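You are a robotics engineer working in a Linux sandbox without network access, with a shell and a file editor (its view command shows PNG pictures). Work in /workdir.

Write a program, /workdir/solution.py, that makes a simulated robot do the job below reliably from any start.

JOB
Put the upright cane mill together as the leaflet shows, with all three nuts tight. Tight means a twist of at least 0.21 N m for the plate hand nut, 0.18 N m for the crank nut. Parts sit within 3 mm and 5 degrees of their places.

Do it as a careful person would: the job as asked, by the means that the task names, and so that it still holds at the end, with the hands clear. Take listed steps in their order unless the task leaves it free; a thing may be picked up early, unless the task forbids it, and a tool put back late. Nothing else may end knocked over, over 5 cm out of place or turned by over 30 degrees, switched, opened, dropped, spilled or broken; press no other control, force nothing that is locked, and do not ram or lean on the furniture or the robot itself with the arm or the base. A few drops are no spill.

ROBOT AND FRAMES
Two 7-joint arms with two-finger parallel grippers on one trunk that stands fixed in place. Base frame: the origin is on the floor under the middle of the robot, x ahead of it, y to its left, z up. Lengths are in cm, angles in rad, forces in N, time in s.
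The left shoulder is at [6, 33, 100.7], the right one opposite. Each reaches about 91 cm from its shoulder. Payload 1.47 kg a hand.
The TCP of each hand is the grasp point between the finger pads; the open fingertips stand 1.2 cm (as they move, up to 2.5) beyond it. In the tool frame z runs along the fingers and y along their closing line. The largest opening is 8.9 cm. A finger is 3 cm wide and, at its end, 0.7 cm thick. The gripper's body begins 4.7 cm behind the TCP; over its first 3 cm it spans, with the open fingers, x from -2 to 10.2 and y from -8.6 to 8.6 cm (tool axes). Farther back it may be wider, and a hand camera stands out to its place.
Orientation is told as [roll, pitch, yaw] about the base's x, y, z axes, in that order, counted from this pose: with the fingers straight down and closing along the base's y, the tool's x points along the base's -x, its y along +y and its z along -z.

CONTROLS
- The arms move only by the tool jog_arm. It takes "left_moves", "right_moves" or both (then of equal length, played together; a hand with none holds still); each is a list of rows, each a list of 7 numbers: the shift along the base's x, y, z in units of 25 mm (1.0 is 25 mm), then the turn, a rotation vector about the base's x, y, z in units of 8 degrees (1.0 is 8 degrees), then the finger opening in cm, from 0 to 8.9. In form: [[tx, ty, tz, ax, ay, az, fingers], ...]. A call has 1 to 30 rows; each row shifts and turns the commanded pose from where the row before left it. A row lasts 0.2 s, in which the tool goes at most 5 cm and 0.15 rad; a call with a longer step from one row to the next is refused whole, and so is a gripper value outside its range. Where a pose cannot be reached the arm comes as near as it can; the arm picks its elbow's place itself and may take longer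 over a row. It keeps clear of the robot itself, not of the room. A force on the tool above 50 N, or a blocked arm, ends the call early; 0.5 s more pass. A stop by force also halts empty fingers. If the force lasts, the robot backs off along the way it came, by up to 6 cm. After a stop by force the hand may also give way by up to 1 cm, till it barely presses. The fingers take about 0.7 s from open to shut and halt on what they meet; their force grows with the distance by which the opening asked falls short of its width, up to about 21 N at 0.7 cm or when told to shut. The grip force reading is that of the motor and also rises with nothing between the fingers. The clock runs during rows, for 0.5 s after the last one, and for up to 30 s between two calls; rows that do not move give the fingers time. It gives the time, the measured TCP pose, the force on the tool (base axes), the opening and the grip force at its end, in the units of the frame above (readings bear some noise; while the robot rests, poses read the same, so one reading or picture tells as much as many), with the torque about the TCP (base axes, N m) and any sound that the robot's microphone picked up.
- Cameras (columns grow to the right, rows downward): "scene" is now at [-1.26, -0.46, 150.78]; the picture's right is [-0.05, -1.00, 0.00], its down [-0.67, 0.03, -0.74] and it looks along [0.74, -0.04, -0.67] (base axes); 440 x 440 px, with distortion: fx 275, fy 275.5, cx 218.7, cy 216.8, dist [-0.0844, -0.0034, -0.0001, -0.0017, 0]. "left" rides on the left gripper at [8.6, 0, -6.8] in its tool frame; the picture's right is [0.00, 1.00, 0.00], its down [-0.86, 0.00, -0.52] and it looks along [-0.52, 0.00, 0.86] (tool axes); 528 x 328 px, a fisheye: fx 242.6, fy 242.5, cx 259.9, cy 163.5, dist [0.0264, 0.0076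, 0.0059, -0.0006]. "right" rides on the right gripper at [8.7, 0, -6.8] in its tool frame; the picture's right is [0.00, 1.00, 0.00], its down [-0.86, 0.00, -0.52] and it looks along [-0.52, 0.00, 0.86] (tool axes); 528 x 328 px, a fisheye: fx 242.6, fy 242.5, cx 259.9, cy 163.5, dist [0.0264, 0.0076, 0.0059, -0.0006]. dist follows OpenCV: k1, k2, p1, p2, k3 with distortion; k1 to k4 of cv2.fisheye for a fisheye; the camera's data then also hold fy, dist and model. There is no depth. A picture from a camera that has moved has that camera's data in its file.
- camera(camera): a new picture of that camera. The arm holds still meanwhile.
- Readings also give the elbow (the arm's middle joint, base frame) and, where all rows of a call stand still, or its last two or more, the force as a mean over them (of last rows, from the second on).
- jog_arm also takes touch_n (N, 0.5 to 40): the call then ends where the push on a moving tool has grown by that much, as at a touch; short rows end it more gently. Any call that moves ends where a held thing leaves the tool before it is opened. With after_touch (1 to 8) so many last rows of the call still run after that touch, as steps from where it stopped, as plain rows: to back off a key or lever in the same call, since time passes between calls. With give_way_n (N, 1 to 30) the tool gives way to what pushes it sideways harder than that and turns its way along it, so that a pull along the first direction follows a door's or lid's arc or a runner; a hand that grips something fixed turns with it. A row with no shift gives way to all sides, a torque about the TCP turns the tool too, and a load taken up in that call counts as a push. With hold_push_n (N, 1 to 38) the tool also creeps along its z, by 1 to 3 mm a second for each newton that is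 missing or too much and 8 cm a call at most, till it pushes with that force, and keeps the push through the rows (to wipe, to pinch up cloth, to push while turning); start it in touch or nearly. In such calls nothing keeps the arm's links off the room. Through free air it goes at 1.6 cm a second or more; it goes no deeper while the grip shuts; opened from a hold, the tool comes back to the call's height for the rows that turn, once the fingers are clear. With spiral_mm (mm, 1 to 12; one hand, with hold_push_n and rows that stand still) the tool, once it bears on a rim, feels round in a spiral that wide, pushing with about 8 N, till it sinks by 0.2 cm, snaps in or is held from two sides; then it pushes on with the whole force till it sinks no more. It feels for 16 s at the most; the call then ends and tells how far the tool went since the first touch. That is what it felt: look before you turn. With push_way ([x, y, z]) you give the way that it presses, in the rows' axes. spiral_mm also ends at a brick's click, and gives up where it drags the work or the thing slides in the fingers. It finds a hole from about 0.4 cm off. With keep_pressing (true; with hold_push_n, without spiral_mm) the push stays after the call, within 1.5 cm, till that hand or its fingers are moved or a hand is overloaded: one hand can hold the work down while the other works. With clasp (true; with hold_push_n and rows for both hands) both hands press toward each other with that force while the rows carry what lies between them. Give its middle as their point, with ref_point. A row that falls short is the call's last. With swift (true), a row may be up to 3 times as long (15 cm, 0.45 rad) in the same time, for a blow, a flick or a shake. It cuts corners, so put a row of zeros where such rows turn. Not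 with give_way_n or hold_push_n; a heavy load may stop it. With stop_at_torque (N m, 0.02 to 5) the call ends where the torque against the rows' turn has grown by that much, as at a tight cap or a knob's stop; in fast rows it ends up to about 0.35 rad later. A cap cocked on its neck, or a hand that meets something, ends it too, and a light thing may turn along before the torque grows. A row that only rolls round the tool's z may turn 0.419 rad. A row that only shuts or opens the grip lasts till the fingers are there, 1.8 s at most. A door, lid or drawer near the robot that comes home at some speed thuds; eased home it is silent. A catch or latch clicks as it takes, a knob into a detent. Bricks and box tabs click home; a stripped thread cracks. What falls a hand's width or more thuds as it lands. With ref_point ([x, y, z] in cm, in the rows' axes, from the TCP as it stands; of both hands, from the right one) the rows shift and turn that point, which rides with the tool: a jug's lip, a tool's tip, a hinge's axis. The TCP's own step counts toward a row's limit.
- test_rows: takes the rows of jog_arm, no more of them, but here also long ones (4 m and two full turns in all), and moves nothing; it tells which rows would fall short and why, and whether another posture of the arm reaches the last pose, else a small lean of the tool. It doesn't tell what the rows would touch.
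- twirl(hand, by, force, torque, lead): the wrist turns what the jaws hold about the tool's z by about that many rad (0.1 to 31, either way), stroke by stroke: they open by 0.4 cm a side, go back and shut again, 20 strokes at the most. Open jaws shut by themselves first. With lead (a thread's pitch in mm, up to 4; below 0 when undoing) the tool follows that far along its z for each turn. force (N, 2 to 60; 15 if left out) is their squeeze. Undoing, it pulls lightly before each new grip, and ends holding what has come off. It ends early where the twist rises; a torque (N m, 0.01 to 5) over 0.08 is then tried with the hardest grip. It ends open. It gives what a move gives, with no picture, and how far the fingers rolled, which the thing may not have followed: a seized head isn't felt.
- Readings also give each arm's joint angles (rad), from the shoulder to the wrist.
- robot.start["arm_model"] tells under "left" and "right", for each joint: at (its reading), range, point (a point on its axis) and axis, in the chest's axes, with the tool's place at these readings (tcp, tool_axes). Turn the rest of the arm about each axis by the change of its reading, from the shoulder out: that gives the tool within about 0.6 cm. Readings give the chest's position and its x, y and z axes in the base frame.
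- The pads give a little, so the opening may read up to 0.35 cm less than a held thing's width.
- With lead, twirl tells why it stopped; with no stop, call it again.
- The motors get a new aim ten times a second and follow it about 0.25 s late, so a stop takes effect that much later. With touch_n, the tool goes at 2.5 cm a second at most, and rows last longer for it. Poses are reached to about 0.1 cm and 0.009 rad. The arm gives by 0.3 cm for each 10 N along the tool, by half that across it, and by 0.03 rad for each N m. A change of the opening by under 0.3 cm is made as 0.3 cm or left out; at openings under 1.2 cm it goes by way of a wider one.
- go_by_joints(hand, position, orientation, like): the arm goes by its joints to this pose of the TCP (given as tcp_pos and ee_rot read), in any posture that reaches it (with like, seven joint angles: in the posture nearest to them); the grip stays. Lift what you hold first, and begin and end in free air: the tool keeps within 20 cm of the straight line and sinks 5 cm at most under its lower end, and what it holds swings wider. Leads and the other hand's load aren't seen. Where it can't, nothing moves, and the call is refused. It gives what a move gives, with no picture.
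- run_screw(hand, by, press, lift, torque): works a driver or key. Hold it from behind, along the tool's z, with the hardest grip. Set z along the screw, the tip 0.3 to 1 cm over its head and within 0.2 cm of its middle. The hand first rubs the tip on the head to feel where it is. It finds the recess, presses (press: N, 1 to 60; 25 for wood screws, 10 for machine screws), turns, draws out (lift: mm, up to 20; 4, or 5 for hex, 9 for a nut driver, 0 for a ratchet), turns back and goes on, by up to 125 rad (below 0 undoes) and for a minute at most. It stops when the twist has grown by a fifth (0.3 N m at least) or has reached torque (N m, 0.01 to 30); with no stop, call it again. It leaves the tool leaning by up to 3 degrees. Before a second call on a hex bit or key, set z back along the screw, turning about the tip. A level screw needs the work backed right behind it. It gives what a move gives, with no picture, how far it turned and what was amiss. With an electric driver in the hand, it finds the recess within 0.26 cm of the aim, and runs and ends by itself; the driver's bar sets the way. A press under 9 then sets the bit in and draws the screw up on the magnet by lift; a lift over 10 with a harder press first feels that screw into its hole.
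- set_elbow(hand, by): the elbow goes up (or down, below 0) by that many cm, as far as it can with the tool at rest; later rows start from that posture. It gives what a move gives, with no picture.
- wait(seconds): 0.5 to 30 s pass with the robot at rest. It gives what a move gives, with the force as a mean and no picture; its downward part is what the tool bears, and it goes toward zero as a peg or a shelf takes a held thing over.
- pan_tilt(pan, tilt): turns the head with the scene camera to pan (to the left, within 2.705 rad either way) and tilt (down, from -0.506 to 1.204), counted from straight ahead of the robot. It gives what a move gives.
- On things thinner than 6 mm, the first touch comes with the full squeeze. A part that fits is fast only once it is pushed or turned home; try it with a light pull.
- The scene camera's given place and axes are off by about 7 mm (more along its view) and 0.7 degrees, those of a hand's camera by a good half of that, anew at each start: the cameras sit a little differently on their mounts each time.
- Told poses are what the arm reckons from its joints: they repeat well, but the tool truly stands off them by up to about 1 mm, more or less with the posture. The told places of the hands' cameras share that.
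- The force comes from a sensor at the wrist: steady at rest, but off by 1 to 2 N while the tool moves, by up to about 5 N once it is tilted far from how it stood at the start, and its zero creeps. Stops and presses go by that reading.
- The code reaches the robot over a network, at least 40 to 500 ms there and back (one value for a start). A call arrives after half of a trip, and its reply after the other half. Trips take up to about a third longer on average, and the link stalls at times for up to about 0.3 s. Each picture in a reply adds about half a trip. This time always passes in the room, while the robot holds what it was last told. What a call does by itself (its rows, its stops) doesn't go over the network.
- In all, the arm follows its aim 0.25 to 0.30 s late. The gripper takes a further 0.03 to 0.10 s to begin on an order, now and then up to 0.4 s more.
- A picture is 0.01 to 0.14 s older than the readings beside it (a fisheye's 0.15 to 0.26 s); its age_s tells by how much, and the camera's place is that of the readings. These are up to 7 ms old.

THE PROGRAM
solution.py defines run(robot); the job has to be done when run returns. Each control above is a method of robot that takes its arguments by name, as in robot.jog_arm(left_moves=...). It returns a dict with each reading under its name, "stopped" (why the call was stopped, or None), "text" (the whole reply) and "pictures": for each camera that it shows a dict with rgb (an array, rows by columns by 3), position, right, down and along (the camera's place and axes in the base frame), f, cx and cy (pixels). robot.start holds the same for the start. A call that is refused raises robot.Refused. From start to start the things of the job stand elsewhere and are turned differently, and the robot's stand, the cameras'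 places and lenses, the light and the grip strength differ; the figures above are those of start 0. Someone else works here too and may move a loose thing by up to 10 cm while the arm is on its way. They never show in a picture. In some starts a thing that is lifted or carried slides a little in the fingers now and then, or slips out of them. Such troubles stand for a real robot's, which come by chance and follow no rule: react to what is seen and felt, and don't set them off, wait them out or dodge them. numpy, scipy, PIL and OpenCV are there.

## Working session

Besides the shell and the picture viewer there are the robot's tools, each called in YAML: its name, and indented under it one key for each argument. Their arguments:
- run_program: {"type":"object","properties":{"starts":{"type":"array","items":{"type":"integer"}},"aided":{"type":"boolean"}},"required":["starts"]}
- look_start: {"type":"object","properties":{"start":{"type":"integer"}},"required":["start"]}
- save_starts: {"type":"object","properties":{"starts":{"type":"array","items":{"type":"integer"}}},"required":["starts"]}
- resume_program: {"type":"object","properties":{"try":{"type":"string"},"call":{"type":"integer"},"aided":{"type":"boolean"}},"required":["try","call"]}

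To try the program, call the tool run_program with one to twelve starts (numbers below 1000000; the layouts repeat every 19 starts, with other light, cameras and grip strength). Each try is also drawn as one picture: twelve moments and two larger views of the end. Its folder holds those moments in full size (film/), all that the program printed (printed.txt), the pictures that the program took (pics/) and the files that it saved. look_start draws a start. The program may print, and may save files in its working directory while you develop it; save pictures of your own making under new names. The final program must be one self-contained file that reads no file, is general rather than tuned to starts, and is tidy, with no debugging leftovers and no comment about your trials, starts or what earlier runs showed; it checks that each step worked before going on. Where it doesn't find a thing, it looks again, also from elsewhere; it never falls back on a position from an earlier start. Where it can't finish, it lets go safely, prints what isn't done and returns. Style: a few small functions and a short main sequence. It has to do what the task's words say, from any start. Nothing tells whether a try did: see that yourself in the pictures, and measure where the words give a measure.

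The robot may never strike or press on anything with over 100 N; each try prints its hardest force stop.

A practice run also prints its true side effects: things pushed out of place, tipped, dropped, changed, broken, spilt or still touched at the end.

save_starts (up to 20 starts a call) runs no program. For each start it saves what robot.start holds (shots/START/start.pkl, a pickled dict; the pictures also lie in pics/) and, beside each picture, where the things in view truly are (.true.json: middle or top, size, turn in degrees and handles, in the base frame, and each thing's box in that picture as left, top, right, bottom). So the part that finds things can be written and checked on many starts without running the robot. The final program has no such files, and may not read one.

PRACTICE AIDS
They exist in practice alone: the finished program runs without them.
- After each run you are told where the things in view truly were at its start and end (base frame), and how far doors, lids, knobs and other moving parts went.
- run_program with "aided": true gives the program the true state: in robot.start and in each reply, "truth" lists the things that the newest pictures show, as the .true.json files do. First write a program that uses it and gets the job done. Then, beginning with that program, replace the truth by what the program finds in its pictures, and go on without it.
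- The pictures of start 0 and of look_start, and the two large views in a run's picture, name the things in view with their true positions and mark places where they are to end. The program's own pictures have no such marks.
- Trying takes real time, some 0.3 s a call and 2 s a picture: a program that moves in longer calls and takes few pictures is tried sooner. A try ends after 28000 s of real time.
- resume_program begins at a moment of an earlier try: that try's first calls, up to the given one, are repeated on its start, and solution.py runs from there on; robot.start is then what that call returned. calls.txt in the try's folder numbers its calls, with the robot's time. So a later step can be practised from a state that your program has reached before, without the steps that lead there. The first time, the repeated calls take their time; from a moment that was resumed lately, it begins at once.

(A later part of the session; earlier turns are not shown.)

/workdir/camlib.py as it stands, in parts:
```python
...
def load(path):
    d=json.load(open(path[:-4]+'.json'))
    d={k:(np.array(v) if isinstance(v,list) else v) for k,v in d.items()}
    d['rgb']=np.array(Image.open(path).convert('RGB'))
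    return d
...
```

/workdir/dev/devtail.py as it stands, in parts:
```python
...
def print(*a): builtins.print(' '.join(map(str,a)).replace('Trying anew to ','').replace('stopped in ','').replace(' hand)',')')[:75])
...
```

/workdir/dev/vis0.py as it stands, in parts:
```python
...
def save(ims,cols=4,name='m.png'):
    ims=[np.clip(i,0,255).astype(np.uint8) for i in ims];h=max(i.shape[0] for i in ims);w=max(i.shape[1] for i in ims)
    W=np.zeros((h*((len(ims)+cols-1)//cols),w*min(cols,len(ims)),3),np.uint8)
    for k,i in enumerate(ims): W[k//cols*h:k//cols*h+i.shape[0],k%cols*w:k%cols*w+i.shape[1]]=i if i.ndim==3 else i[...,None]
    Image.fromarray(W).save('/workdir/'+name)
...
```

run_program:
  starts: [72,73,74,75,76,77,78,79,80,81,82,83]

```text
start 72: the program ran to its end; ended at 2466 s after 1016 calls; force stops 0; side effects: none; picture: runs/037_start72/film.png
truly, at the start (base frame, cm): brass bush middle [52.8, -12.7, 75.1], turned -90.0 degrees; brass bush middle [57.4, -22.8, 75.1], turned -80.0 degrees; brass bush middle [53.3, -33.2, 75.1], turned -111.0 degrees; brass bush middle [60.6, -13.5, 75.1], turned -72.0 degrees; brass bush middle [62.5, -21.8, 75.1], turned -65.0 degrees; brass bush middle [62.2, -35.3, 75.1], turned -54.0 degrees; driving roller middle [71.0, 37.5, 81.7], turned -90.0 degrees; side roller middle [71.0, 29.0, 79.9], turned -90.0 degrees; side roller middle [71.0, 20.5, 79.9], turned -90.0 degrees; cane guide middle [71.1, 14.2, 78.6], turned -90.0 degrees; spacer sleeve middle [52.4, -44.3, 78.0], turned -84.0 degrees; spacer sleeve middle [70.1, -40.9, 78.0], turned -121.0 degrees; mill top plate middle [59.3, 21.5, 75.5], turned -110.0 degrees; mill crank middle [80.3, -29.2, 76.7], turned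 -71.0 degrees; plate hand nut middle [70.8, -19.0, 74.9], turned -91.0 degrees; plate hand nut middle [71.6, -29.9, 74.9], turned -118.0 degrees
truly, at the end (base frame, cm): brass bush middle [67.4, 0.8, 86.3], turned -9.0 degrees; brass bush middle [67.3, -6.8, 86.3], turned 17.0 degrees; brass bush middle [70.7, -3.1, 86.3], turned -51.0 degrees; driving roller middle [70.6, -3.1, 83.8], turned -96.0 degrees; side roller middle [67.3, -6.8, 82.0], turned -107.0 degrees; side roller middle [67.4, 0.9, 82.0], turned -100.0 degrees; cane guide middle [66.8, -3.0, 79.7], turned -90.0 degrees; spacer sleeve middle [70.0, -10.8, 81.4], turned -63.0 degrees; spacer sleeve middle [70.0, 4.9, 81.4], turned -100.0 degrees; mill top plate middle [68.9, -3.0, 86.9], turned -90.0 degrees; mill crank middle [74.5, -3.0, 91.5], turned 1.0 degrees; plate hand nut middle [70.0, -10.8, 87.3], turned -79.0 degrees; plate hand nut middle [70.0, 4.8, 87.3], turned -61.0 degrees; crank nut middle [70.6, -3.1, 90.8], turned 140.0 degrees
Trying anew to fit the top plate: the top plate is not between the fingers
The mill is put together and its three nuts are tight.

start 73: the program ran to its end; ended at 2011 s after 994 calls; force stops 0; side effects: none; picture: runs/037_start73/film.png
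truly, at the start (base frame, cm): brass bush middle [61.7, -16.2, 75.1], turned -63.0 degrees; brass bush middle [57.6, -28.4, 75.1], turned -69.0 degrees; brass bush middle [54.9, -35.5, 75.1], turned -96.0 degrees; brass bush middle [53.5, -21.1, 75.1], turned -117.0 degrees; brass bush middle [63.4, -23.9, 75.1], turned -109.0 degrees; brass bush middle [64.4, -30.8, 75.1], turned -109.0 degrees; driving roller middle [71.0, 37.5, 81.7], turned -90.0 degrees; side roller middle [71.0, 29.0, 79.9], turned -90.0 degrees; side roller middle [71.0, 20.5, 79.9], turned -90.0 degrees; cane guide middle [71.1, 14.2, 78.6], turned -90.0 degrees; spacer sleeve middle [69.1, -38.2, 78.0], turned -124.0 degrees; spacer sleeve middle [72.8, -45.3, 78.0], turned -119.0 degrees; mill top plate middle [58.2, 26.8, 75.5], turned -70.0 degrees; mill crank middle [85.5, -25.3, 76.7], turned -104.0 degrees; plate hand nut middle [71.8, -20.7, 74.9], turned -57.0 degrees; plate hand nut middle [76.1, -30.7, 74.9], turned -91.0 degrees
truly, at the end (base frame, cm): brass bush middle [67.4, 1.0, 86.3], turned -74.0 degrees; brass bush middle [70.6, -3.0, 86.3], turned -90.0 degrees; brass bush middle [67.2, -6.7, 86.3], turned -53.0 degrees; driving roller middle [70.7, -3.0, 83.8], turned -96.0 degrees; side roller middle [67.3, -6.8, 82.0], turned -108.0 degrees; side roller middle [67.4, 0.9, 82.0], turned -99.0 degrees; cane guide middle [66.7, -3.0, 79.7], turned -90.0 degrees; spacer sleeve middle [70.0, 4.8, 81.4], turned -101.0 degrees; spacer sleeve middle [70.0, -10.8, 81.4], turned -91.0 degrees; mill top plate middle [68.9, -2.9, 86.9], turned -90.0 degrees; mill crank middle [74.5, -2.9, 91.5], turned 0.0 degrees; plate hand nut middle [70.0, -10.8, 87.3], turned -36.0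 degrees; plate hand nut middle [70.0, 4.8, 87.3], turned -49.0 degrees; crank nut middle [70.7, -3.0, 90.8], turned 138.0 degrees
The mill is put together and its three nuts are tight.

start 74: the program ran to its end; ended at 2169 s after 1032 calls; force stops 0; side effects: none; picture: runs/037_start74/film.png
truly, at the start (base frame, cm): brass bush middle [53.0, -24.3, 75.1], turned -78.0 degrees; brass bush middle [58.1, -22.7, 75.1], turned -73.0 degrees; brass bush middle [53.3, -35.3, 75.1], turned -111.0 degrees; brass bush middle [57.9, -9.7, 75.1], turned -113.0 degrees; brass bush middle [60.3, -29.5, 75.1], turned -111.0 degrees; brass bush middle [60.5, -34.1, 75.1], turned -87.0 degrees; driving roller middle [71.0, 37.5, 81.7], turned -90.0 degrees; side roller middle [71.0, 29.0, 79.9], turned -90.0 degrees; side roller middle [71.0, 20.5, 79.9], turned -90.0 degrees; cane guide middle [71.1, 14.2, 78.6], turned -90.0 degrees; spacer sleeve middle [58.9, -45.2, 78.0], turned -97.0 degrees; spacer sleeve middle [58.0, -39.0, 78.0], turned -52.0 degrees; mill top plate middle [58.1, 24.4, 75.5], turned -108.0 degrees; mill crank middle [75.9, -23.1, 76.7], turned -81.0 degrees; plate hand nut middle [67.3, -21.0, 74.9], turned -111.0 degrees; plate hand nut middle [70.2, -26.8, 74.9], turned -91.0 degrees
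truly, at the end (base frame, cm): brass bush middle [70.7, -3.0, 86.3], turned -90.0 degrees; brass bush middle [67.3, -6.7, 86.3], turned 42.0 degrees; brass bush middle [67.4, 0.9, 86.3], turned -9.0 degrees; driving roller middle [70.7, -3.0, 83.8], turned -95.0 degrees; side roller middle [67.3, -6.8, 82.0], turned -108.0 degrees; side roller middle [67.5, 0.9, 82.0], turned -100.0 degrees; cane guide middle [66.8, -3.0, 79.7], turned -90.0 degrees; spacer sleeve middle [69.9, -10.8, 81.4], turned -82.0 degrees; spacer sleeve middle [70.0, 4.8, 81.4], turned -38.0 degrees; mill top plate middle [68.9, -3.0, 86.9], turned -90.0 degrees; mill crank middle [74.5, -3.0, 91.5], turned 1.0 degrees; plate hand nut middle [70.0, -10.8, 87.3], turned -67.0 degrees; plate hand nut middle [70.0, 4.8, 87.3], turned -22.0 degrees; crank nut middle [70.7, -3.0, 90.8], turned 176.0 degrees
Trying anew to fit the crank nut: the crank nut is no longer where it was
Trying anew to fit the crank nut: the crank nut is no longer where it was
The mill is put together and its three nuts are tight.

start 75: the program ran to its end; ended at 2269 s after 1097 calls; force stops 0; side effects: none; picture: runs/037_start75/film.png
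truly, at the start (base frame, cm): brass bush middle [59.3, -16.7, 75.1], turned -70.0 degrees; brass bush middle [52.6, -22.6, 75.1], turned -106.0 degrees; brass bush middle [57.6, -31.9, 75.1], turned -71.0 degrees; brass bush middle [54.4, -15.1, 75.1], turned -110.0 degrees; brass bush middle [74.7, -23.4, 75.1], turned -69.0 degrees; brass bush middle [64.3, -31.5, 75.1], turned -126.0 degrees; driving roller middle [71.0, 37.5, 81.7], turned -90.0 degrees; side roller middle [71.0, 29.0, 79.9], turned -90.0 degrees; side roller middle [71.0, 20.5, 79.9], turned -90.0 degrees; cane guide middle [71.1, 14.2, 78.6], turned -90.0 degrees; spacer sleeve middle [60.5, -36.5, 78.0], turned -84.0 degrees; spacer sleeve middle [52.7, -42.4, 78.0], turned -128.0 degrees; mill top plate middle [60.8, 23.3, 75.5], turned -96.0 degrees; mill crank middle [78.3, -14.8, 76.7], turned -94.0 degrees; plate hand nut middle [66.8, -24.6, 74.9], turned -70.0 degrees; plate hand nut middle [76.3, -29.5, 74.9], turned -110.0 degrees
truly, at the end (base frame, cm): brass bush middle [67.3, -6.8, 86.3], turned 13.0 degrees; brass bush middle [67.4, 0.9, 86.3], turned -31.0 degrees; brass bush middle [70.7, -3.0, 86.3], turned -126.0 degrees; driving roller middle [70.7, -2.9, 83.8], turned -97.0 degrees; side roller middle [67.3, -6.8, 82.0], turned -106.0 degrees; side roller middle [67.4, 0.9, 82.0], turned 6.0 degrees; cane guide middle [66.8, -3.0, 79.7], turned -90.0 degrees; spacer sleeve middle [70.0, 4.8, 81.4], turned -61.0 degrees; spacer sleeve middle [70.0, -10.8, 81.4], turned -106.0 degrees; mill top plate middle [68.9, -3.0, 86.9], turned -90.0 degrees; mill crank middle [74.6, -3.0, 91.5], turned -1.0 degrees; plate hand nut middle [70.0, 4.8, 87.3], turned -29.0 degrees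; plate hand nut middle [70.0, -10.8, 87.3], turned -70.0 degrees; crank nut middle [70.7, -3.0, 90.9], turned 131.0 degrees
Trying anew to fit the roller: stopped in row 8 (left hand): the held thing left the tool; the commanded pose is now the measured one
The mill is put together and its three nuts are tight.

start 76: the program ran to its end; ended at 1956 s after 982 calls; force stops 0; side effects: none; picture: runs/037_start76/film.png
truly, at the start (base frame, cm): brass bush middle [52.9, -11.2, 75.1], turned -80.0 degrees; brass bush middle [52.3, -24.3, 75.1], turned -90.0 degrees; brass bush middle [53.7, -32.9, 75.1], turned -89.0 degrees; brass bush middle [70.2, -18.2, 75.1], turned -93.0 degrees; brass bush middle [61.0, -20.8, 75.1], turned -92.0 degrees; brass bush middle [64.7, -31.9, 75.1], turned -90.0 degrees; driving roller middle [71.0, 37.5, 81.7], turned -90.0 degrees; side roller middle [71.0, 29.0, 79.9], turned -90.0 degrees; side roller middle [71.0, 20.5, 79.9], turned -90.0 degrees; cane guide middle [71.1, 14.2, 78.6], turned -90.0 degrees; spacer sleeve middle [66.0, -46.6, 78.0], turned -72.0 degrees; spacer sleeve middle [72.2, -33.9, 78.0], turned -100.0 degrees; mill top plate middle [60.7, 27.4, 75.5], turned -92.0 degrees; mill crank middle [77.0, -21.6, 76.7], turned -121.0 degrees; plate hand nut middle [58.1, -14.2, 74.9], turned -68.0 degrees; plate hand nut middle [67.5, -25.1, 74.9], turned -121.0 degrees
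truly, at the end (base frame, cm): brass bush middle [67.4, 0.9, 86.3], turned 0.0 degrees; brass bush middle [70.7, -3.0, 86.3], turned -91.0 degrees; brass bush middle [67.3, -6.8, 86.3], turned -64.0 degrees; driving roller middle [70.6, -3.0, 83.8], turned -96.0 degrees; side roller middle [67.3, -6.7, 82.0], turned -106.0 degrees; side roller middle [67.5, 0.9, 82.0], turned -100.0 degrees; cane guide middle [66.8, -3.0, 79.7], turned -90.0 degrees; spacer sleeve middle [70.0, -10.8, 81.4], turned -47.0 degrees; spacer sleeve middle [70.0, 4.8, 81.4], turned -87.0 degrees; mill top plate middle [68.9, -3.0, 86.9], turned -90.0 degrees; mill crank middle [74.5, -3.0, 91.5], turned 1.0 degrees; plate hand nut middle [70.0, -10.8, 87.3], turned -22.0 degrees; plate hand nut middle [70.0, 4.8, 87.3], turned -68.0 degrees; crank nut middle [70.6, -3.0, 90.8], turned 110.0 degrees
The mill is put together and its three nuts are tight.

start 77: the program ran to its end; ended at 2214 s after 1041 calls; force stops 0; side effects: none; picture: runs/037_start77/film.png
truly, at the start (base frame, cm): brass bush middle [56.3, -24.1, 75.1], turned -80.0 degrees; brass bush middle [61.2, -16.3, 75.1], turned -75.0 degrees; brass bush middle [52.8, -30.8, 75.1], turned -99.0 degrees; brass bush middle [64.0, -24.2, 75.1], turned -85.0 degrees; brass bush middle [57.8, -29.3, 75.1], turned -103.0 degrees; brass bush middle [65.2, -37.6, 75.1], turned -70.0 degrees; driving roller middle [71.0, 37.5, 81.7], turned -90.0 degrees; side roller middle [71.0, 29.0, 79.9], turned -90.0 degrees; side roller middle [71.0, 20.5, 79.9], turned -90.0 degrees; cane guide middle [71.1, 14.2, 78.6], turned -90.0 degrees; spacer sleeve middle [52.1, -37.6, 78.0], turned -87.0 degrees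; spacer sleeve middle [53.8, -41.9, 78.0], turned -124.0 degrees; mill top plate middle [60.1, 24.0, 75.5], turned -94.0 degrees; mill crank middle [79.9, -26.6, 76.7], turned -98.0 degrees; plate hand nut middle [70.0, -23.6, 74.9], turned -89.0 degrees; plate hand nut middle [72.4, -31.1, 74.9], turned -67.0 degrees
truly, at the end (base frame, cm): brass bush middle [67.5, 0.9, 86.3], turned -85.0 degrees; brass bush middle [67.3, -6.7, 86.3], turned -21.0 degrees; brass bush middle [70.7, -3.0, 86.3], turned -90.0 degrees; driving roller middle [70.7, -3.1, 83.8], turned -97.0 degrees; side roller middle [67.3, -6.7, 82.0], turned -108.0 degrees; side roller middle [67.5, 0.9, 82.0], turned -100.0 degrees; cane guide middle [66.7, -3.0, 79.7], turned -90.0 degrees; spacer sleeve middle [70.0, 4.8, 81.4], turned -9.0 degrees; spacer sleeve middle [70.0, -10.8, 81.4], turned -97.0 degrees; mill top plate middle [68.9, -3.0, 86.9], turned -90.0 degrees; mill crank middle [74.6, -3.0, 91.5], turned 0.0 degrees; plate hand nut middle [70.0, -10.8, 87.3], turned -50.0 degrees; plate hand nut middle [70.0, 4.8, 87.3], turned -28.0 degrees; crank nut middle [70.7, -3.0, 90.9], turned 93.0 degrees
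Trying anew to fit the crank: it found no way there; nothing moved
The mill is put together and its three nuts are tight.

start 78: the program ran to its end; ended at 2179 s after 1012 calls; force stops 0; side effects: none; picture: runs/037_start78/film.png
truly, at the start (base frame, cm): brass bush middle [53.2, -13.4, 75.1], turned -113.0 degrees; brass bush middle [54.4, -29.6, 75.1], turned -83.0 degrees; brass bush middle [52.0, -34.4, 75.1], turned -91.0 degrees; brass bush middle [59.7, -14.1, 75.1], turned -72.0 degrees; brass bush middle [62.4, -26.2, 75.1], turned -98.0 degrees; brass bush middle [63.3, -31.3, 75.1], turned -118.0 degrees; driving roller middle [71.0, 37.5, 81.7], turned -90.0 degrees; side roller middle [71.0, 29.0, 79.9], turned -90.0 degrees; side roller middle [71.0, 20.5, 79.9], turned -90.0 degrees; cane guide middle [71.1, 14.2, 78.6], turned -90.0 degrees; spacer sleeve middle [57.6, -40.1, 78.0], turned -121.0 degrees; spacer sleeve middle [63.1, -45.2, 78.0], turned -67.0 degrees; mill top plate middle [55.9, 24.5, 75.5], turned -84.0 degrees; mill crank middle [79.9, -18.1, 76.7], turned -61.0 degrees; plate hand nut middle [67.1, -20.8, 74.9], turned -108.0 degrees; plate hand nut middle [71.1, -30.4, 74.9], turned -58.0 degrees
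truly, at the end (base frame, cm): brass bush middle [67.3, -6.8, 86.3], turned -29.0 degrees; brass bush middle [67.4, 0.8, 86.3], turned 46.0 degrees; brass bush middle [70.6, -3.0, 86.3], turned -114.0 degrees; driving roller middle [70.6, -3.0, 83.8], turned -96.0 degrees; side roller middle [67.3, -6.8, 82.0], turned -105.0 degrees; side roller middle [67.5, 0.9, 82.0], turned -99.0 degrees; cane guide middle [66.8, -3.0, 79.7], turned -90.0 degrees; spacer sleeve middle [70.0, 4.8, 81.4], turned -98.0 degrees; spacer sleeve middle [69.9, -10.8, 81.4], turned -48.0 degrees; mill top plate middle [68.9, -3.1, 86.9], turned -90.0 degrees; mill crank middle [74.5, -3.0, 91.5], turned 0.0 degrees; plate hand nut middle [70.0, -10.8, 87.3], turned -72.0 degrees; plate hand nut middle [70.0, 4.8, 87.3], turned -20.0 degrees; crank nut middle [70.6, -3.0, 90.8], turned 111.0 degrees
Trying anew to fit the bush: the bush is no longer where it was
The mill is put together and its three nuts are tight.

start 79: the program ran to its end; ended at 3245 s after 1361 calls; force stops 0; side effects: none; picture: runs/037_start79/film.png
truly, at the start (base frame, cm): brass bush middle [57.0, -16.9, 75.1], turned -64.0 degrees; brass bush middle [54.9, -22.2, 75.1], turned -121.0 degrees; brass bush middle [52.5, -32.4, 75.1], turned -93.0 degrees; brass bush middle [59.9, -23.5, 75.1], turned -113.0 degrees; brass bush middle [74.8, -32.3, 75.1], turned -82.0 degrees; brass bush middle [58.2, -34.5, 75.1], turned -85.0 degrees; driving roller middle [71.0, 37.5, 81.7], turned -90.0 degrees; side roller middle [71.0, 29.0, 79.9], turned -90.0 degrees; side roller middle [71.0, 20.5, 79.9], turned -90.0 degrees; cane guide middle [71.1, 14.2, 78.6], turned -90.0 degrees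; spacer sleeve middle [56.2, -44.2, 78.0], turned -67.0 degrees; spacer sleeve middle [73.1, -43.2, 78.0], turned -56.0 degrees; mill top plate middle [59.1, 19.6, 75.5], turned -83.0 degrees; mill crank middle [76.1, -23.3, 76.7], turned -101.0 degrees; plate hand nut middle [69.3, -19.9, 74.9], turned -76.0 degrees; plate hand nut middle [67.3, -25.9, 74.9], turned -85.0 degrees
truly, at the end (base frame, cm): brass bush middle [70.7, -3.0, 86.3], turned -53.0 degrees; brass bush middle [67.5, 0.8, 86.3], turned 99.0 degrees; brass bush middle [67.3, -6.8, 86.3], turned -31.0 degrees; driving roller middle [70.7, -3.1, 83.8], turned -97.0 degrees; side roller middle [67.3, -6.8, 82.0], turned -106.0 degrees; side roller middle [67.5, 0.9, 82.0], turned -99.0 degrees; cane guide middle [66.8, -3.0, 79.7], turned -90.0 degrees; spacer sleeve middle [69.9, -10.8, 81.4], turned -50.0 degrees; spacer sleeve middle [70.0, 4.8, 81.4], turned -48.0 degrees; mill top plate middle [69.0, -3.0, 86.9], turned -90.0 degrees; mill crank middle [74.5, -3.1, 91.5], turned 0.0 degrees; plate hand nut middle [70.0, -10.8, 87.3], turned -57.0 degrees; plate hand nut middle [70.0, 4.8, 87.3], turned -85.0 degrees; crank nut middle [70.7, -3.1, 90.8], turned 130.0 degrees
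Trying anew to fit the bush: the bush is no longer where it was
Trying anew to fit the bush: stopped in row 3 (right hand): the held thing left the tool; the commanded pose is now the measured one
Trying anew to fit the bush: stopped in row 10 (right hand): the held thing left the tool; the commanded pose is now the measured one
Trying anew to fit the bush: stopped in row 6 (right hand): the held thing left the tool; the commanded pose is now the measured one
Trying anew to fit the bush: stopped in row 6 (right hand): the held thing left the tool; the commanded pose is now the measured one
The mill is put together and its three nuts are tight.

start 80: the program ran to its end; ended at 2265 s after 1015 calls; force stops 0; side effects: none; picture: runs/037_start80/film.png
truly, at the start (base frame, cm): brass bush middle [54.4, -14.8, 75.1], turned -118.0 degrees; brass bush middle [54.5, -25.3, 75.1], turned -127.0 degrees; brass bush middle [56.2, -35.2, 75.1], turned -87.0 degrees; brass bush middle [59.9, -12.7, 75.1], turned -83.0 degrees; brass bush middle [61.4, -27.4, 75.1], turned -92.0 degrees; brass bush middle [61.0, -33.2, 75.1], turned -80.0 degrees; driving roller middle [71.0, 37.5, 81.7], turned -90.0 degrees; side roller middle [71.0, 29.0, 79.9], turned -90.0 degrees; side roller middle [71.0, 20.5, 79.9], turned -90.0 degrees; cane guide middle [71.1, 14.2, 78.6], turned -90.0 degrees; spacer sleeve middle [52.2, -45.9, 78.0], turned -94.0 degrees; spacer sleeve middle [70.9, -35.6, 78.0], turned -101.0 degrees; mill top plate middle [58.3, 24.5, 75.5], turned -92.0 degrees; mill crank middle [76.7, -31.3, 76.7], turned -83.0 degrees; plate hand nut middle [70.4, -19.4, 74.9], turned -63.0 degrees; plate hand nut middle [71.1, -29.2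, 74.9], turned -111.0 degrees
truly, at the end (base frame, cm): brass bush middle [67.3, -6.8, 86.3], turned -31.0 degrees; brass bush middle [67.4, 0.8, 86.3], turned 19.0 degrees; brass bush middle [70.6, -3.1, 86.3], turned -77.0 degrees; driving roller middle [70.6, -3.1, 83.8], turned -96.0 degrees; side roller middle [67.3, -6.8, 82.0], turned -106.0 degrees; side roller middle [67.4, 0.8, 82.0], turned -99.0 degrees; cane guide middle [66.8, -3.0, 79.7], turned -90.0 degrees; spacer sleeve middle [70.0, -10.8, 81.4], turned -76.0 degrees; spacer sleeve middle [70.0, 4.8, 81.4], turned -87.0 degrees; mill top plate middle [68.9, -3.1, 86.9], turned -90.0 degrees; mill crank middle [74.5, -3.1, 91.5], turned 0.0 degrees; plate hand nut middle [70.0, -10.8, 87.3], turned -54.0 degrees; plate hand nut middle [70.0, 4.8, 87.3], turned -72.0 degrees; crank nut middle [70.6, -3.1, 90.8], turned 127.0 degrees
The mill is put together and its three nuts are tight.

start 81: the program ran to its end; ended at 2026 s after 1004 calls; force stops 0; side effects: none; picture: runs/037_start81/film.png
truly, at the start (base frame, cm): brass bush middle [57.0, -9.8, 75.1], turned -117.0 degrees; brass bush middle [51.9, -30.1, 75.1], turned -90.0 degrees; brass bush middle [56.6, -26.2, 75.1], turned -92.0 degrees; brass bush middle [62.7, -23.1, 75.1], turned -95.0 degrees; brass bush middle [58.7, -18.0, 75.1], turned -68.0 degrees; brass bush middle [64.0, -31.7, 75.1], turned -66.0 degrees; driving roller middle [71.0, 37.5, 81.7], turned -90.0 degrees; side roller middle [71.0, 29.0, 79.9], turned -90.0 degrees; side roller middle [71.0, 20.5, 79.9], turned -90.0 degrees; cane guide middle [71.1, 14.2, 78.6], turned -90.0 degrees; spacer sleeve middle [58.1,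 -41.3, 78.0], turned -101.0 degrees; spacer sleeve middle [56.7, -32.8, 78.0], turned -64.0 degrees; mill top plate middle [56.7, 20.2, 75.5], turned -90.0 degrees; mill crank middle [75.3, -26.9, 76.7], turned -81.0 degrees; plate hand nut middle [70.6, -18.3, 74.9], turned -90.0 degrees; plate hand nut middle [69.3, -25.5, 74.9], turned -122.0 degrees
truly, at the end (base frame, cm): brass bush middle [70.6, -3.0, 86.3], turned -91.0 degrees; brass bush middle [67.3, -6.8, 86.3], turned 10.0 degrees; brass bush middle [67.4, 0.9, 86.3], turned 7.0 degrees; driving roller middle [70.6, -3.0, 83.8], turned -96.0 degrees; side roller middle [67.3, -6.7, 82.0], turned -106.0 degrees; side roller middle [67.4, 0.9, 82.0], turned -101.0 degrees; cane guide middle [66.7, -3.0, 79.7], turned -90.0 degrees; spacer sleeve middle [70.0, -10.8, 81.4], turned -90.0 degrees; spacer sleeve middle [70.0, 4.8, 81.4], turned -54.0 degrees; mill top plate middle [68.9, -3.0, 86.9], turned -90.0 degrees; mill crank middle [74.5, -3.0, 91.5], turned 0.0 degrees; plate hand nut middle [70.0, -10.8, 87.3], turned -93.0 degrees; plate hand nut middle [70.0, 4.8, 87.3], turned -64.0 degrees; crank nut middle [70.7, -3.0, 90.8], turned 122.0 degrees
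The mill is put together and its three nuts are tight.

start 82: the program ran to its end; ended at 1602 s after 778 calls; force stops 0; side effects: none; picture: runs/037_start82/film.png
truly, at the start (base frame, cm): brass bush middle [58.4, -16.1, 75.1], turned -80.0 degrees; brass bush middle [55.5, -23.7, 75.1], turned -108.0 degrees; brass bush middle [53.1, -36.8, 75.1], turned -75.0 degrees; brass bush middle [65.1, -19.5, 75.1], turned -98.0 degrees; brass bush middle [63.1, -25.1, 75.1], turned -108.0 degrees; brass bush middle [59.0, -37.4, 75.1], turned -77.0 degrees; driving roller middle [71.0, 37.5, 81.7], turned -90.0 degrees; side roller middle [71.0, 29.0, 79.9], turned -90.0 degrees; side roller middle [71.0, 20.5, 79.9], turned -90.0 degrees; cane guide middle [71.1, 14.2, 78.6], turned -90.0 degrees; spacer sleeve middle [53.0, -42.3, 78.0], turned -98.0 degrees; spacer sleeve middle [72.1, -42.9, 78.0], turned -94.0 degrees; mill top plate middle [58.9, 18.2, 75.5], turned -66.0 degrees; mill crank middle [82.7, -28.6, 76.7], turned -78.0 degrees; plate hand nut middle [82.6, -20.0, 74.9], turned -92.0 degrees; plate hand nut middle [74.2, -33.5, 74.9], turned -107.0 degrees
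truly, at the end (base frame, cm): brass bush middle [58.4, -16.1, 75.1], turned -80.0 degrees; brass bush middle [53.1, -36.8, 75.1], turned -75.0 degrees; brass bush middle [59.0, -37.4, 75.1], turned -77.0 degrees; driving roller middle [70.6, -2.9, 83.8], turned -90.0 degrees; side roller middle [67.5, -6.8, 82.0], turned -107.0 degrees; side roller middle [67.5, 0.8, 82.0], turned -98.0 degrees; cane guide middle [66.8, -3.0, 79.7], turned -90.0 degrees; spacer sleeve middle [70.0, -10.8, 81.4], turned -83.0 degrees; spacer sleeve middle [70.1, 4.8, 81.4], turned -72.0 degrees; mill top plate middle [57.7, 0.4, 77.2], turned -110.0 degrees; mill crank middle [82.7, -28.6, 76.7], turned -78.0 degrees; plate hand nut middle [82.6, -20.0, 74.9], turned -92.0 degrees; plate hand nut middle [74.2, -33.5, 74.9], turned -107.0 degrees; crank nut middle [58.1, -31.4, 74.9], turned -88.0 degrees
Trying anew to fit the top plate: stopped in row 10 (left hand): the held thing left the tool; the commanded pose is now the measured one
Trying anew to fit the top plate: stopped in row 6 (left hand): the held thing left the tool; the commanded pose is now the measured one
Trying anew to fit the top plate: the left hand falls short of its aim
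Trying anew to fit the top plate: the top plate slipped out of the fingers
Trying anew to fit the top plate: the top plate is no longer where it was
Trying anew to fit the top plate: no top plate is to be seen
Trying anew to fit the top plate: no top plate is to be seen
Trying anew to fit the top plate: the top plate is no longer where it was
Trying anew to fit the top plate: the top plate is no longer where it was
Trying anew to fit the top plate: no top plate is to be seen
Trying anew to fit the top plate: no top plate is to be seen
Trying anew to fit the top plate: the top plate is no longer where it was
Stopped: cannot fit the top plate. Not done: fit the top plate, fit the bush, fit the bush, fit the bush, fit the plate hand nut, tighten the plate hand nut, fit the plate hand nut, tighten the plate hand nut, fit the crank, turn aside the crank, fit the crank nut, tighten the crank nut, turn back the crank

start 83: the program ran to its end; ended at 2419 s after 1061 calls; force stops 0; side effects: none; picture: runs/037_start83/film.png
truly, at the start (base frame, cm): brass bush middle [54.4, -18.3, 75.1], turned -109.0 degrees; brass bush middle [53.4, -29.8, 75.1], turned -89.0 degrees; brass bush middle [52.2, -36.8, 75.1], turned -85.0 degrees; brass bush middle [58.3, -24.1, 75.1], turned -64.0 degrees; brass bush middle [64.4, -23.6, 75.1], turned -124.0 degrees; brass bush middle [58.6, -35.1, 75.1], turned -108.0 degrees; driving roller middle [71.0, 37.5, 81.7], turned -90.0 degrees; side roller middle [71.0, 29.0, 79.9], turned -90.0 degrees; side roller middle [71.0, 20.5, 79.9], turned -90.0 degrees; cane guide middle [71.1, 14.2, 78.6], turned -90.0 degrees; spacer sleeve middle [52.6, -43.5, 78.0], turned -89.0 degrees; spacer sleeve middle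 [64.2, -36.6, 78.0], turned -98.0 degrees; mill top plate middle [60.1, 24.9, 75.5], turned -99.0 degrees; mill crank middle [78.7, -27.7, 76.7], turned -106.0 degrees; plate hand nut middle [71.9, -20.0, 74.9], turned -87.0 degrees; plate hand nut middle [72.7, -27.9, 74.9], turned -105.0 degrees
truly, at the end (base frame, cm): brass bush middle [67.4, 0.9, 86.3], turned -29.0 degrees; brass bush middle [67.3, -6.8, 86.3], turned -2.0 degrees; brass bush middle [70.6, -3.0, 86.3], turned -90.0 degrees; driving roller middle [70.6, -3.0, 83.8], turned -96.0 degrees; side roller middle [67.3, -6.8, 82.0], turned -106.0 degrees; side roller middle [67.4, 0.9, 82.0], turned -99.0 degrees; cane guide middle [66.8, -3.0, 79.7], turned -90.0 degrees; spacer sleeve middle [70.0, -10.8, 81.4], turned -77.0 degrees; spacer sleeve middle [70.0, 4.8, 81.4], turned -81.0 degrees; mill top plate middle [68.9, -3.0, 86.9], turned -90.0 degrees; mill crank middle [74.5, -3.0, 91.5], turned 0.0 degrees; plate hand nut middle [70.0, 4.8, 87.3], turned -72.0 degrees; plate hand nut middle [70.0, -10.8, 87.3], turned -11.0 degrees; crank nut middle [70.6, -3.0, 90.8], turned 142.0 degrees
Trying anew to fit the plate hand nut: stopped in row 12 (right hand): the held thing left the tool; the commanded pose is now the measured one
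The mill is put together and its three nuts are tight.
```

```bash
cd /workdir; cp solution.py dev/final_v7.py; mkdir -p dev/keep/037_82; cp -r runs/037_start82/pics runs/037_start82/calls.txt dev/keep/037_82/; ls runs/037_start82/pics | grep png | tail -130 | tr '\n' ' '; sed -n '325,345p' runs/037_start82/calls.txt | cut -c1-250
```

```text
341_right.png 344_right.png 347_right.png 357_right.png 367_right.png 372_left.png 375_left.png 378_left.png 392_left.png 395_left.png 398_left.png 401_left.png 405_left.png 408_left.png 411_left.png 427_left.png 430_left.png 433_left.png 436_left.png 439_left.png 442_left.png 446_left.png 467_left.png 470_left.png 473_left.png 476_left.png 480_left.png 483_left.png 486_left.png 500_left.png 519_left.png 522_left.png 525_left.png 528_left.png 531_left.png 534_left.png 537_left.png 540_left.png 544_left.png 547_left.png 550_left.png 553_left.png 556_left.png 561_left.png 564_left.png 567_left.png 570_left.png 573_left.png 577_left.png 580_left.png 583_left.png 586_left.png 589_left.png 592_left.png 595_left.png 599_left.png 602_left.png 605_left.png 608_left.png 611_left.png 615_left.png 618_left.png 621_left.png 624_left.png 627_left.png 630_left.png 633_left.png 637_left.png 640_left.png 643_left.png 646_left.png 649_left.png 653_left.png 656_left.png 659_left.png 662_left.png 665_left.png 668_left.png 671_left.png 674_left.png 679_left.png 682_left.png 685_left.png 689_left.png 692_left.png 695_left.png 698_left.png 701_left.png 704_left.png 707_left.png 710_left.png 713_left.png 716_left.png 721_left.png 725_left.png 728_left.png 731_left.png 734_left.png 737_left.png 740_left.png 743_left.png 746_left.png 749_left.png 752_left.png 755_left.png 759_left.png 762_left.png 765_left.png 768_left.png 772_left.png 775_left.png 778_left.png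 781_left.png 784_left.png 787_left.png 790_left.png 793_left.png 797_left.png 800_left.png 803_left.png 806_left.png 809_left.png 812_left.png 815_left.png 819_left.png 822_left.png 825_left.png 828_left.png 831_left.png 834_left.png 325 673.5 s camera
326 677.3 s go_by_joints
327 678.8 s jog_arm
328 679.2 s camera
329 683.6 s go_by_joints
330 686.0 s jog_arm
331 686.4 s camera
332 689.6 s jog_arm
333 690.8 s go_by_joints
334 699.6 s jog_arm
335 702.3 s jog_arm
336 704.2 s jog_arm
337 706.5 s jog_arm
338 708.0 s jog_arm
339 710.8 s jog_arm
340 712.5 s jog_arm
341 715.3 s jog_arm
342 718.8 s go_by_joints
343 720.3 s jog_arm
344 720.7 s camera
345 723.2 s go_by_joints
```

View /workdir/runs/037_start82/film.png

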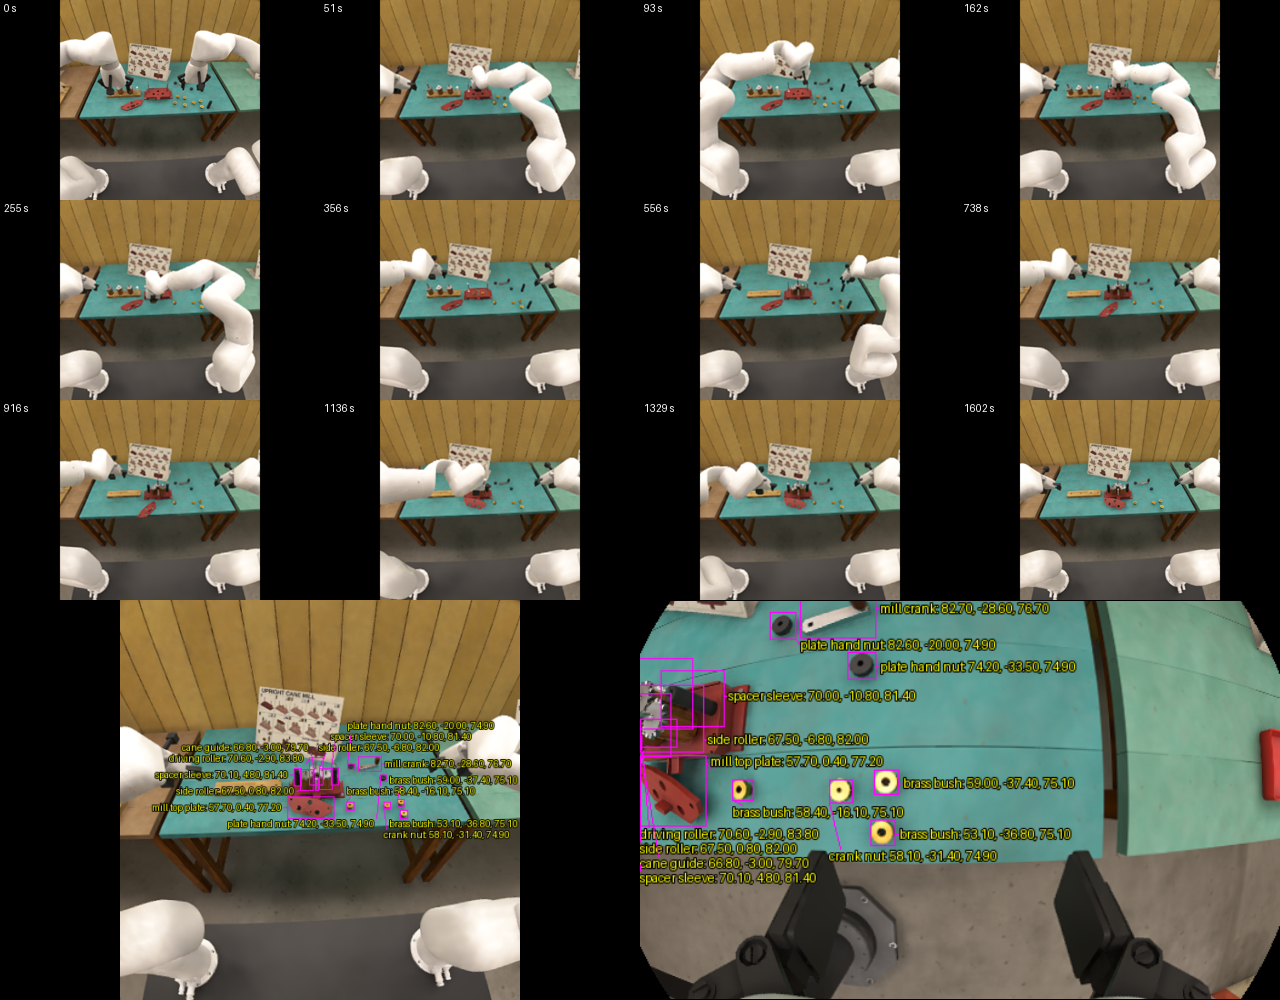

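```bash
cd /workdir && cat mont.py; python3 - <<'E'
from PIL import Image,ImageDraw
ns=[378,392,411,427,446,467,486,500,519,522,525,553]
W=Image.new('RGB',(528*3,328*4))
for i,n in enumerate(ns):
    im=Image.open(f'runs/037_start82/pics/{n}_left.png').convert('RGB');ImageDraw.Draw(im).text((5,5),str(n),fill='yellow');W.paste(im,(528*(i%3),328*(i//3)))
W.save('m.png')
E
```

```text
import sys
from PIL import Image, ImageDraw
# usage: mont.py out scale cols [crop=l,t,r,b] files
out,sc,cols=sys.argv[1],float(sys.argv[2]),int(sys.argv[3]);fs=sys.argv[4:];crop=None
if fs[0].startswith('crop='): crop=tuple(map(int,fs[0][5:].split(',')));fs=fs[1:]
ims=[]
for f in fs:
    m=Image.open(f).convert('RGB')
    if crop: m=m.crop(crop)
    if '_left' in f or '_right' in f: pass
    m=m.resize((int(m.width*sc),int(m.height*sc)),Image.LANCZOS)
    ImageDraw.Draw(m).text((2,2),f.split('/')[-1],fill=(255,255,0));ims.append(m)
w=max(m.width for m in ims);h=max(m.height for m in ims)
W=Image.new('RGB',(w*min(cols,len(ims)),h*((len(ims)+cols-1)//cols)))
for i,m in enumerate(ims): W.paste(m,((i%cols)*w,(i//cols)*h))
W.save(out)
```

View /workdir/m.png

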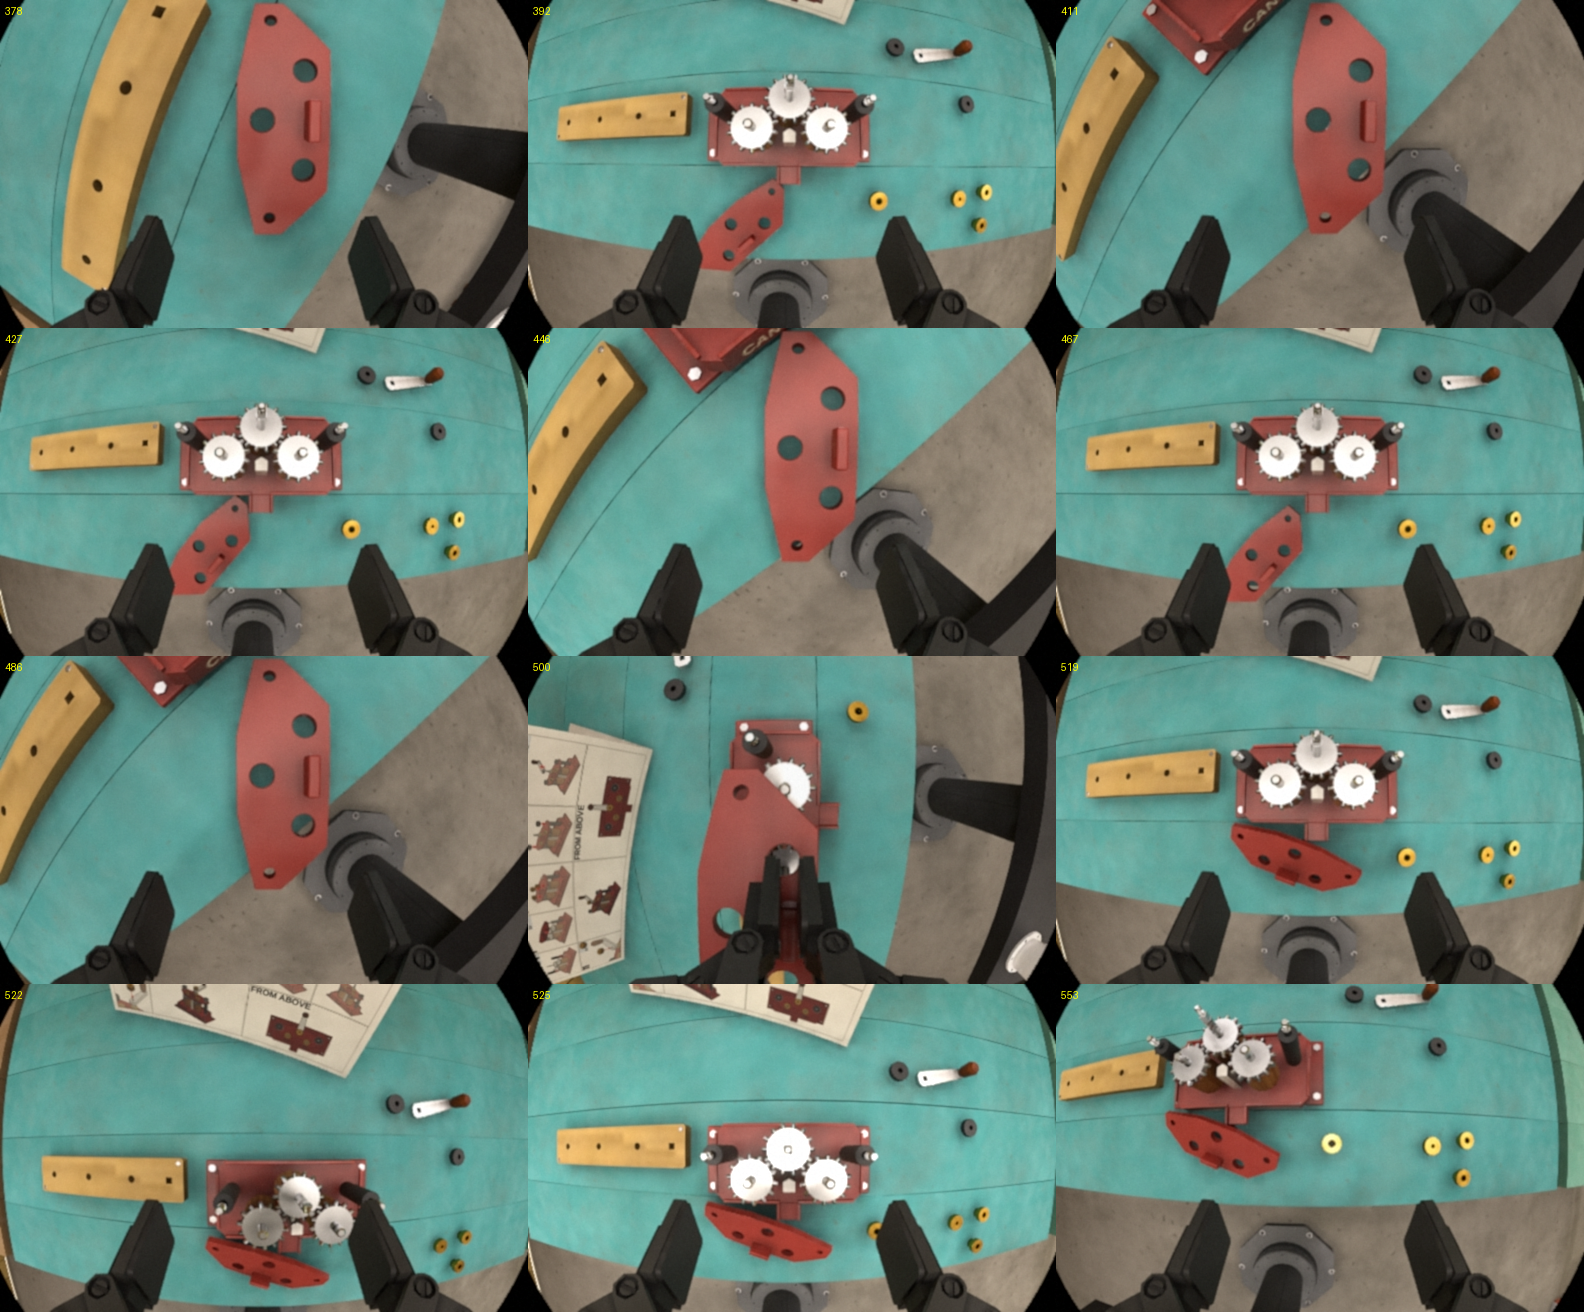

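```bash
cd /workdir && sed -n '379,392p;412,427p;447,467p;487,519p' runs/037_start82/calls.txt | awk '{printf "%s %s %s; ", $1,$2,substr($4,1,3)}'; echo; grep -B1 "held top" runs/036_start6[34]/log.txt | cut -c1-160; ls runs/037_start82/film; python3 - <<'E'
import json
for n in (500,):
    print(json.load(open(f'/workdir/runs/037_start82/pics/{n}_left.json')))
E
ls runs/036_start63/pics | grep left.png | tr '\n' ' '
```

```text
379 797.1 jog; 380 797.5 cam; 381 799.0 go_; 382 800.5 jog; 383 800.9 cam; 384 803.4 go_; 385 805.0 jog; 386 805.3 cam; 387 809.2 go_; 388 810.7 jog; 389 811.1 cam; 390 814.8 go_; 391 816.3 jog; 392 816.7 cam; 412 896.7 jog; 413 899.2 go_; 414 900.7 jog; 415 901.1 cam; 416 902.8 go_; 417 904.3 jog; 418 904.7 cam; 419 906.3 go_; 420 907.8 jog; 421 908.2 cam; 422 910.6 go_; 423 912.1 jog; 424 912.5 cam; 425 916.1 go_; 426 917.6 jog; 427 918.0 cam; 447 969.8 jog; 448 971.3 jog; 449 973.1 jog; 450 990.6 jog; 451 992.1 jog; 452 993.9 jog; 453 1011.4 jog; 454 1012.9 jog; 455 1014.7 jog; 456 1021.1 jog; 457 1022.6 jog; 458 1029.6 jog; 459 1032.5 jog; 460 1034.4 jog; 461 1036.5 jog; 462 1040.0 go_; 463 1041.5 jog; 464 1041.9 cam; 465 1043.6 go_; 466 1045.1 jog; 467 1045.5 cam; 487 1079.4 jog; 488 1079.8 cam; 489 1082.9 go_; 490 1084.4 jog; 491 1084.8 cam; 492 1088.0 go_; 493 1089.5 jog; 494 1089.9 cam; 495 1093.0 go_; 496 1094.5 jog; 497 1094.9 cam; 498 1100.9 go_; 499 1102.6 jog; 500 1103.0 cam; 501 1104.7 jog; 502 1106.5 jog; 503 1110.5 go_; 504 1112.0 jog; 505 1112.4 cam; 506 1114.1 go_; 507 1115.6 jog; 508 1116.0 cam; 509 1118.2 go_; 510 1120.5 jog; 511 1120.9 cam; 512 1123.4 go_; 513 1124.9 jog; 514 1125.3 cam; 515 1128.8 go_; 516 1130.3 jog; 517 1130.7 cam; 518 1134.2 go_; 519 1135.7 jog; 
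runs/036_start63/log.txt-  #372 camera left
runs/036_start63/log.txt:held top plate [70.49 -3.14 94.22] [0.01 0.17] -0.1 0.02 0.65
--
runs/036_start64/log.txt-  #336 camera left
runs/036_start64/log.txt:held top plate [70.56 -3.   94.29] [0.01 0.03] -0.7 0.02 0.6
00_0s.png
01_51s.png
02_93s.png
03_162s.png
04_255s.png
05_356s.png
06_556s.png
07_738s.png
08_916s.png
09_1136s.png
10_1329s.png
11_1602s.png
{'position': [66.97, -8.06, 106.46], 'right': [-1.0, 0.0005, -0.002], 'down': [0.0001, 0.9804, 0.1974], 'along': [0.002, 0.1974, -0.9804], 'f': 242.6, 'cx': 259.9, 'cy': 163.5, 'fy': 242.5, 'dist': [0.0264, 0.0076, 0.0059, -0.0006], 'model': 'fisheye', 'age_s': 0.209}
000_left.png 040_left.png 042_left.png 045_left.png 047_left.png 050_left.png 052_left.png 055_left.png 057_left.png 208_left.png 211_left.png 214_left.png 224_left.png 232_left.png 235_left.png 239_left.png 242_left.png 243_left.png 257_left.png 265_left.png 268_left.png 269_left.png 273_left.png 276_left.png 279_left.png 280_left.png 294_left.png 302_left.png 305_left.png 306_left.png 310_left.png 314_left.png 317_left.png 318_left.png 331_left.png 338_left.png 403_left.png 406_left.png 409_left.png 421_left.png 431_left.png 
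```

```bash
cd /workdir && python3 mont.py m.png 2.4 2 crop=120,40,400,328 runs/036_start63/pics/431_left.png runs/037_start82/pics/500_left.png; cat runs/036_start63/pics/431_left.json | tr -d '\n ' | cut -c1-200
```

```text
{"position":[63.46,-3.19,109.81],"right":[-0.0032,-1.0,0.0031],"down":[-1.0,0.0032,0.0038],"along":[-0.0038,-0.003,-1.0],"f":242.6,"cx":259.9,"cy":163.5,"fy":242.5,"dist":[0.0264,0.0076,0.0059,-0.0006
```

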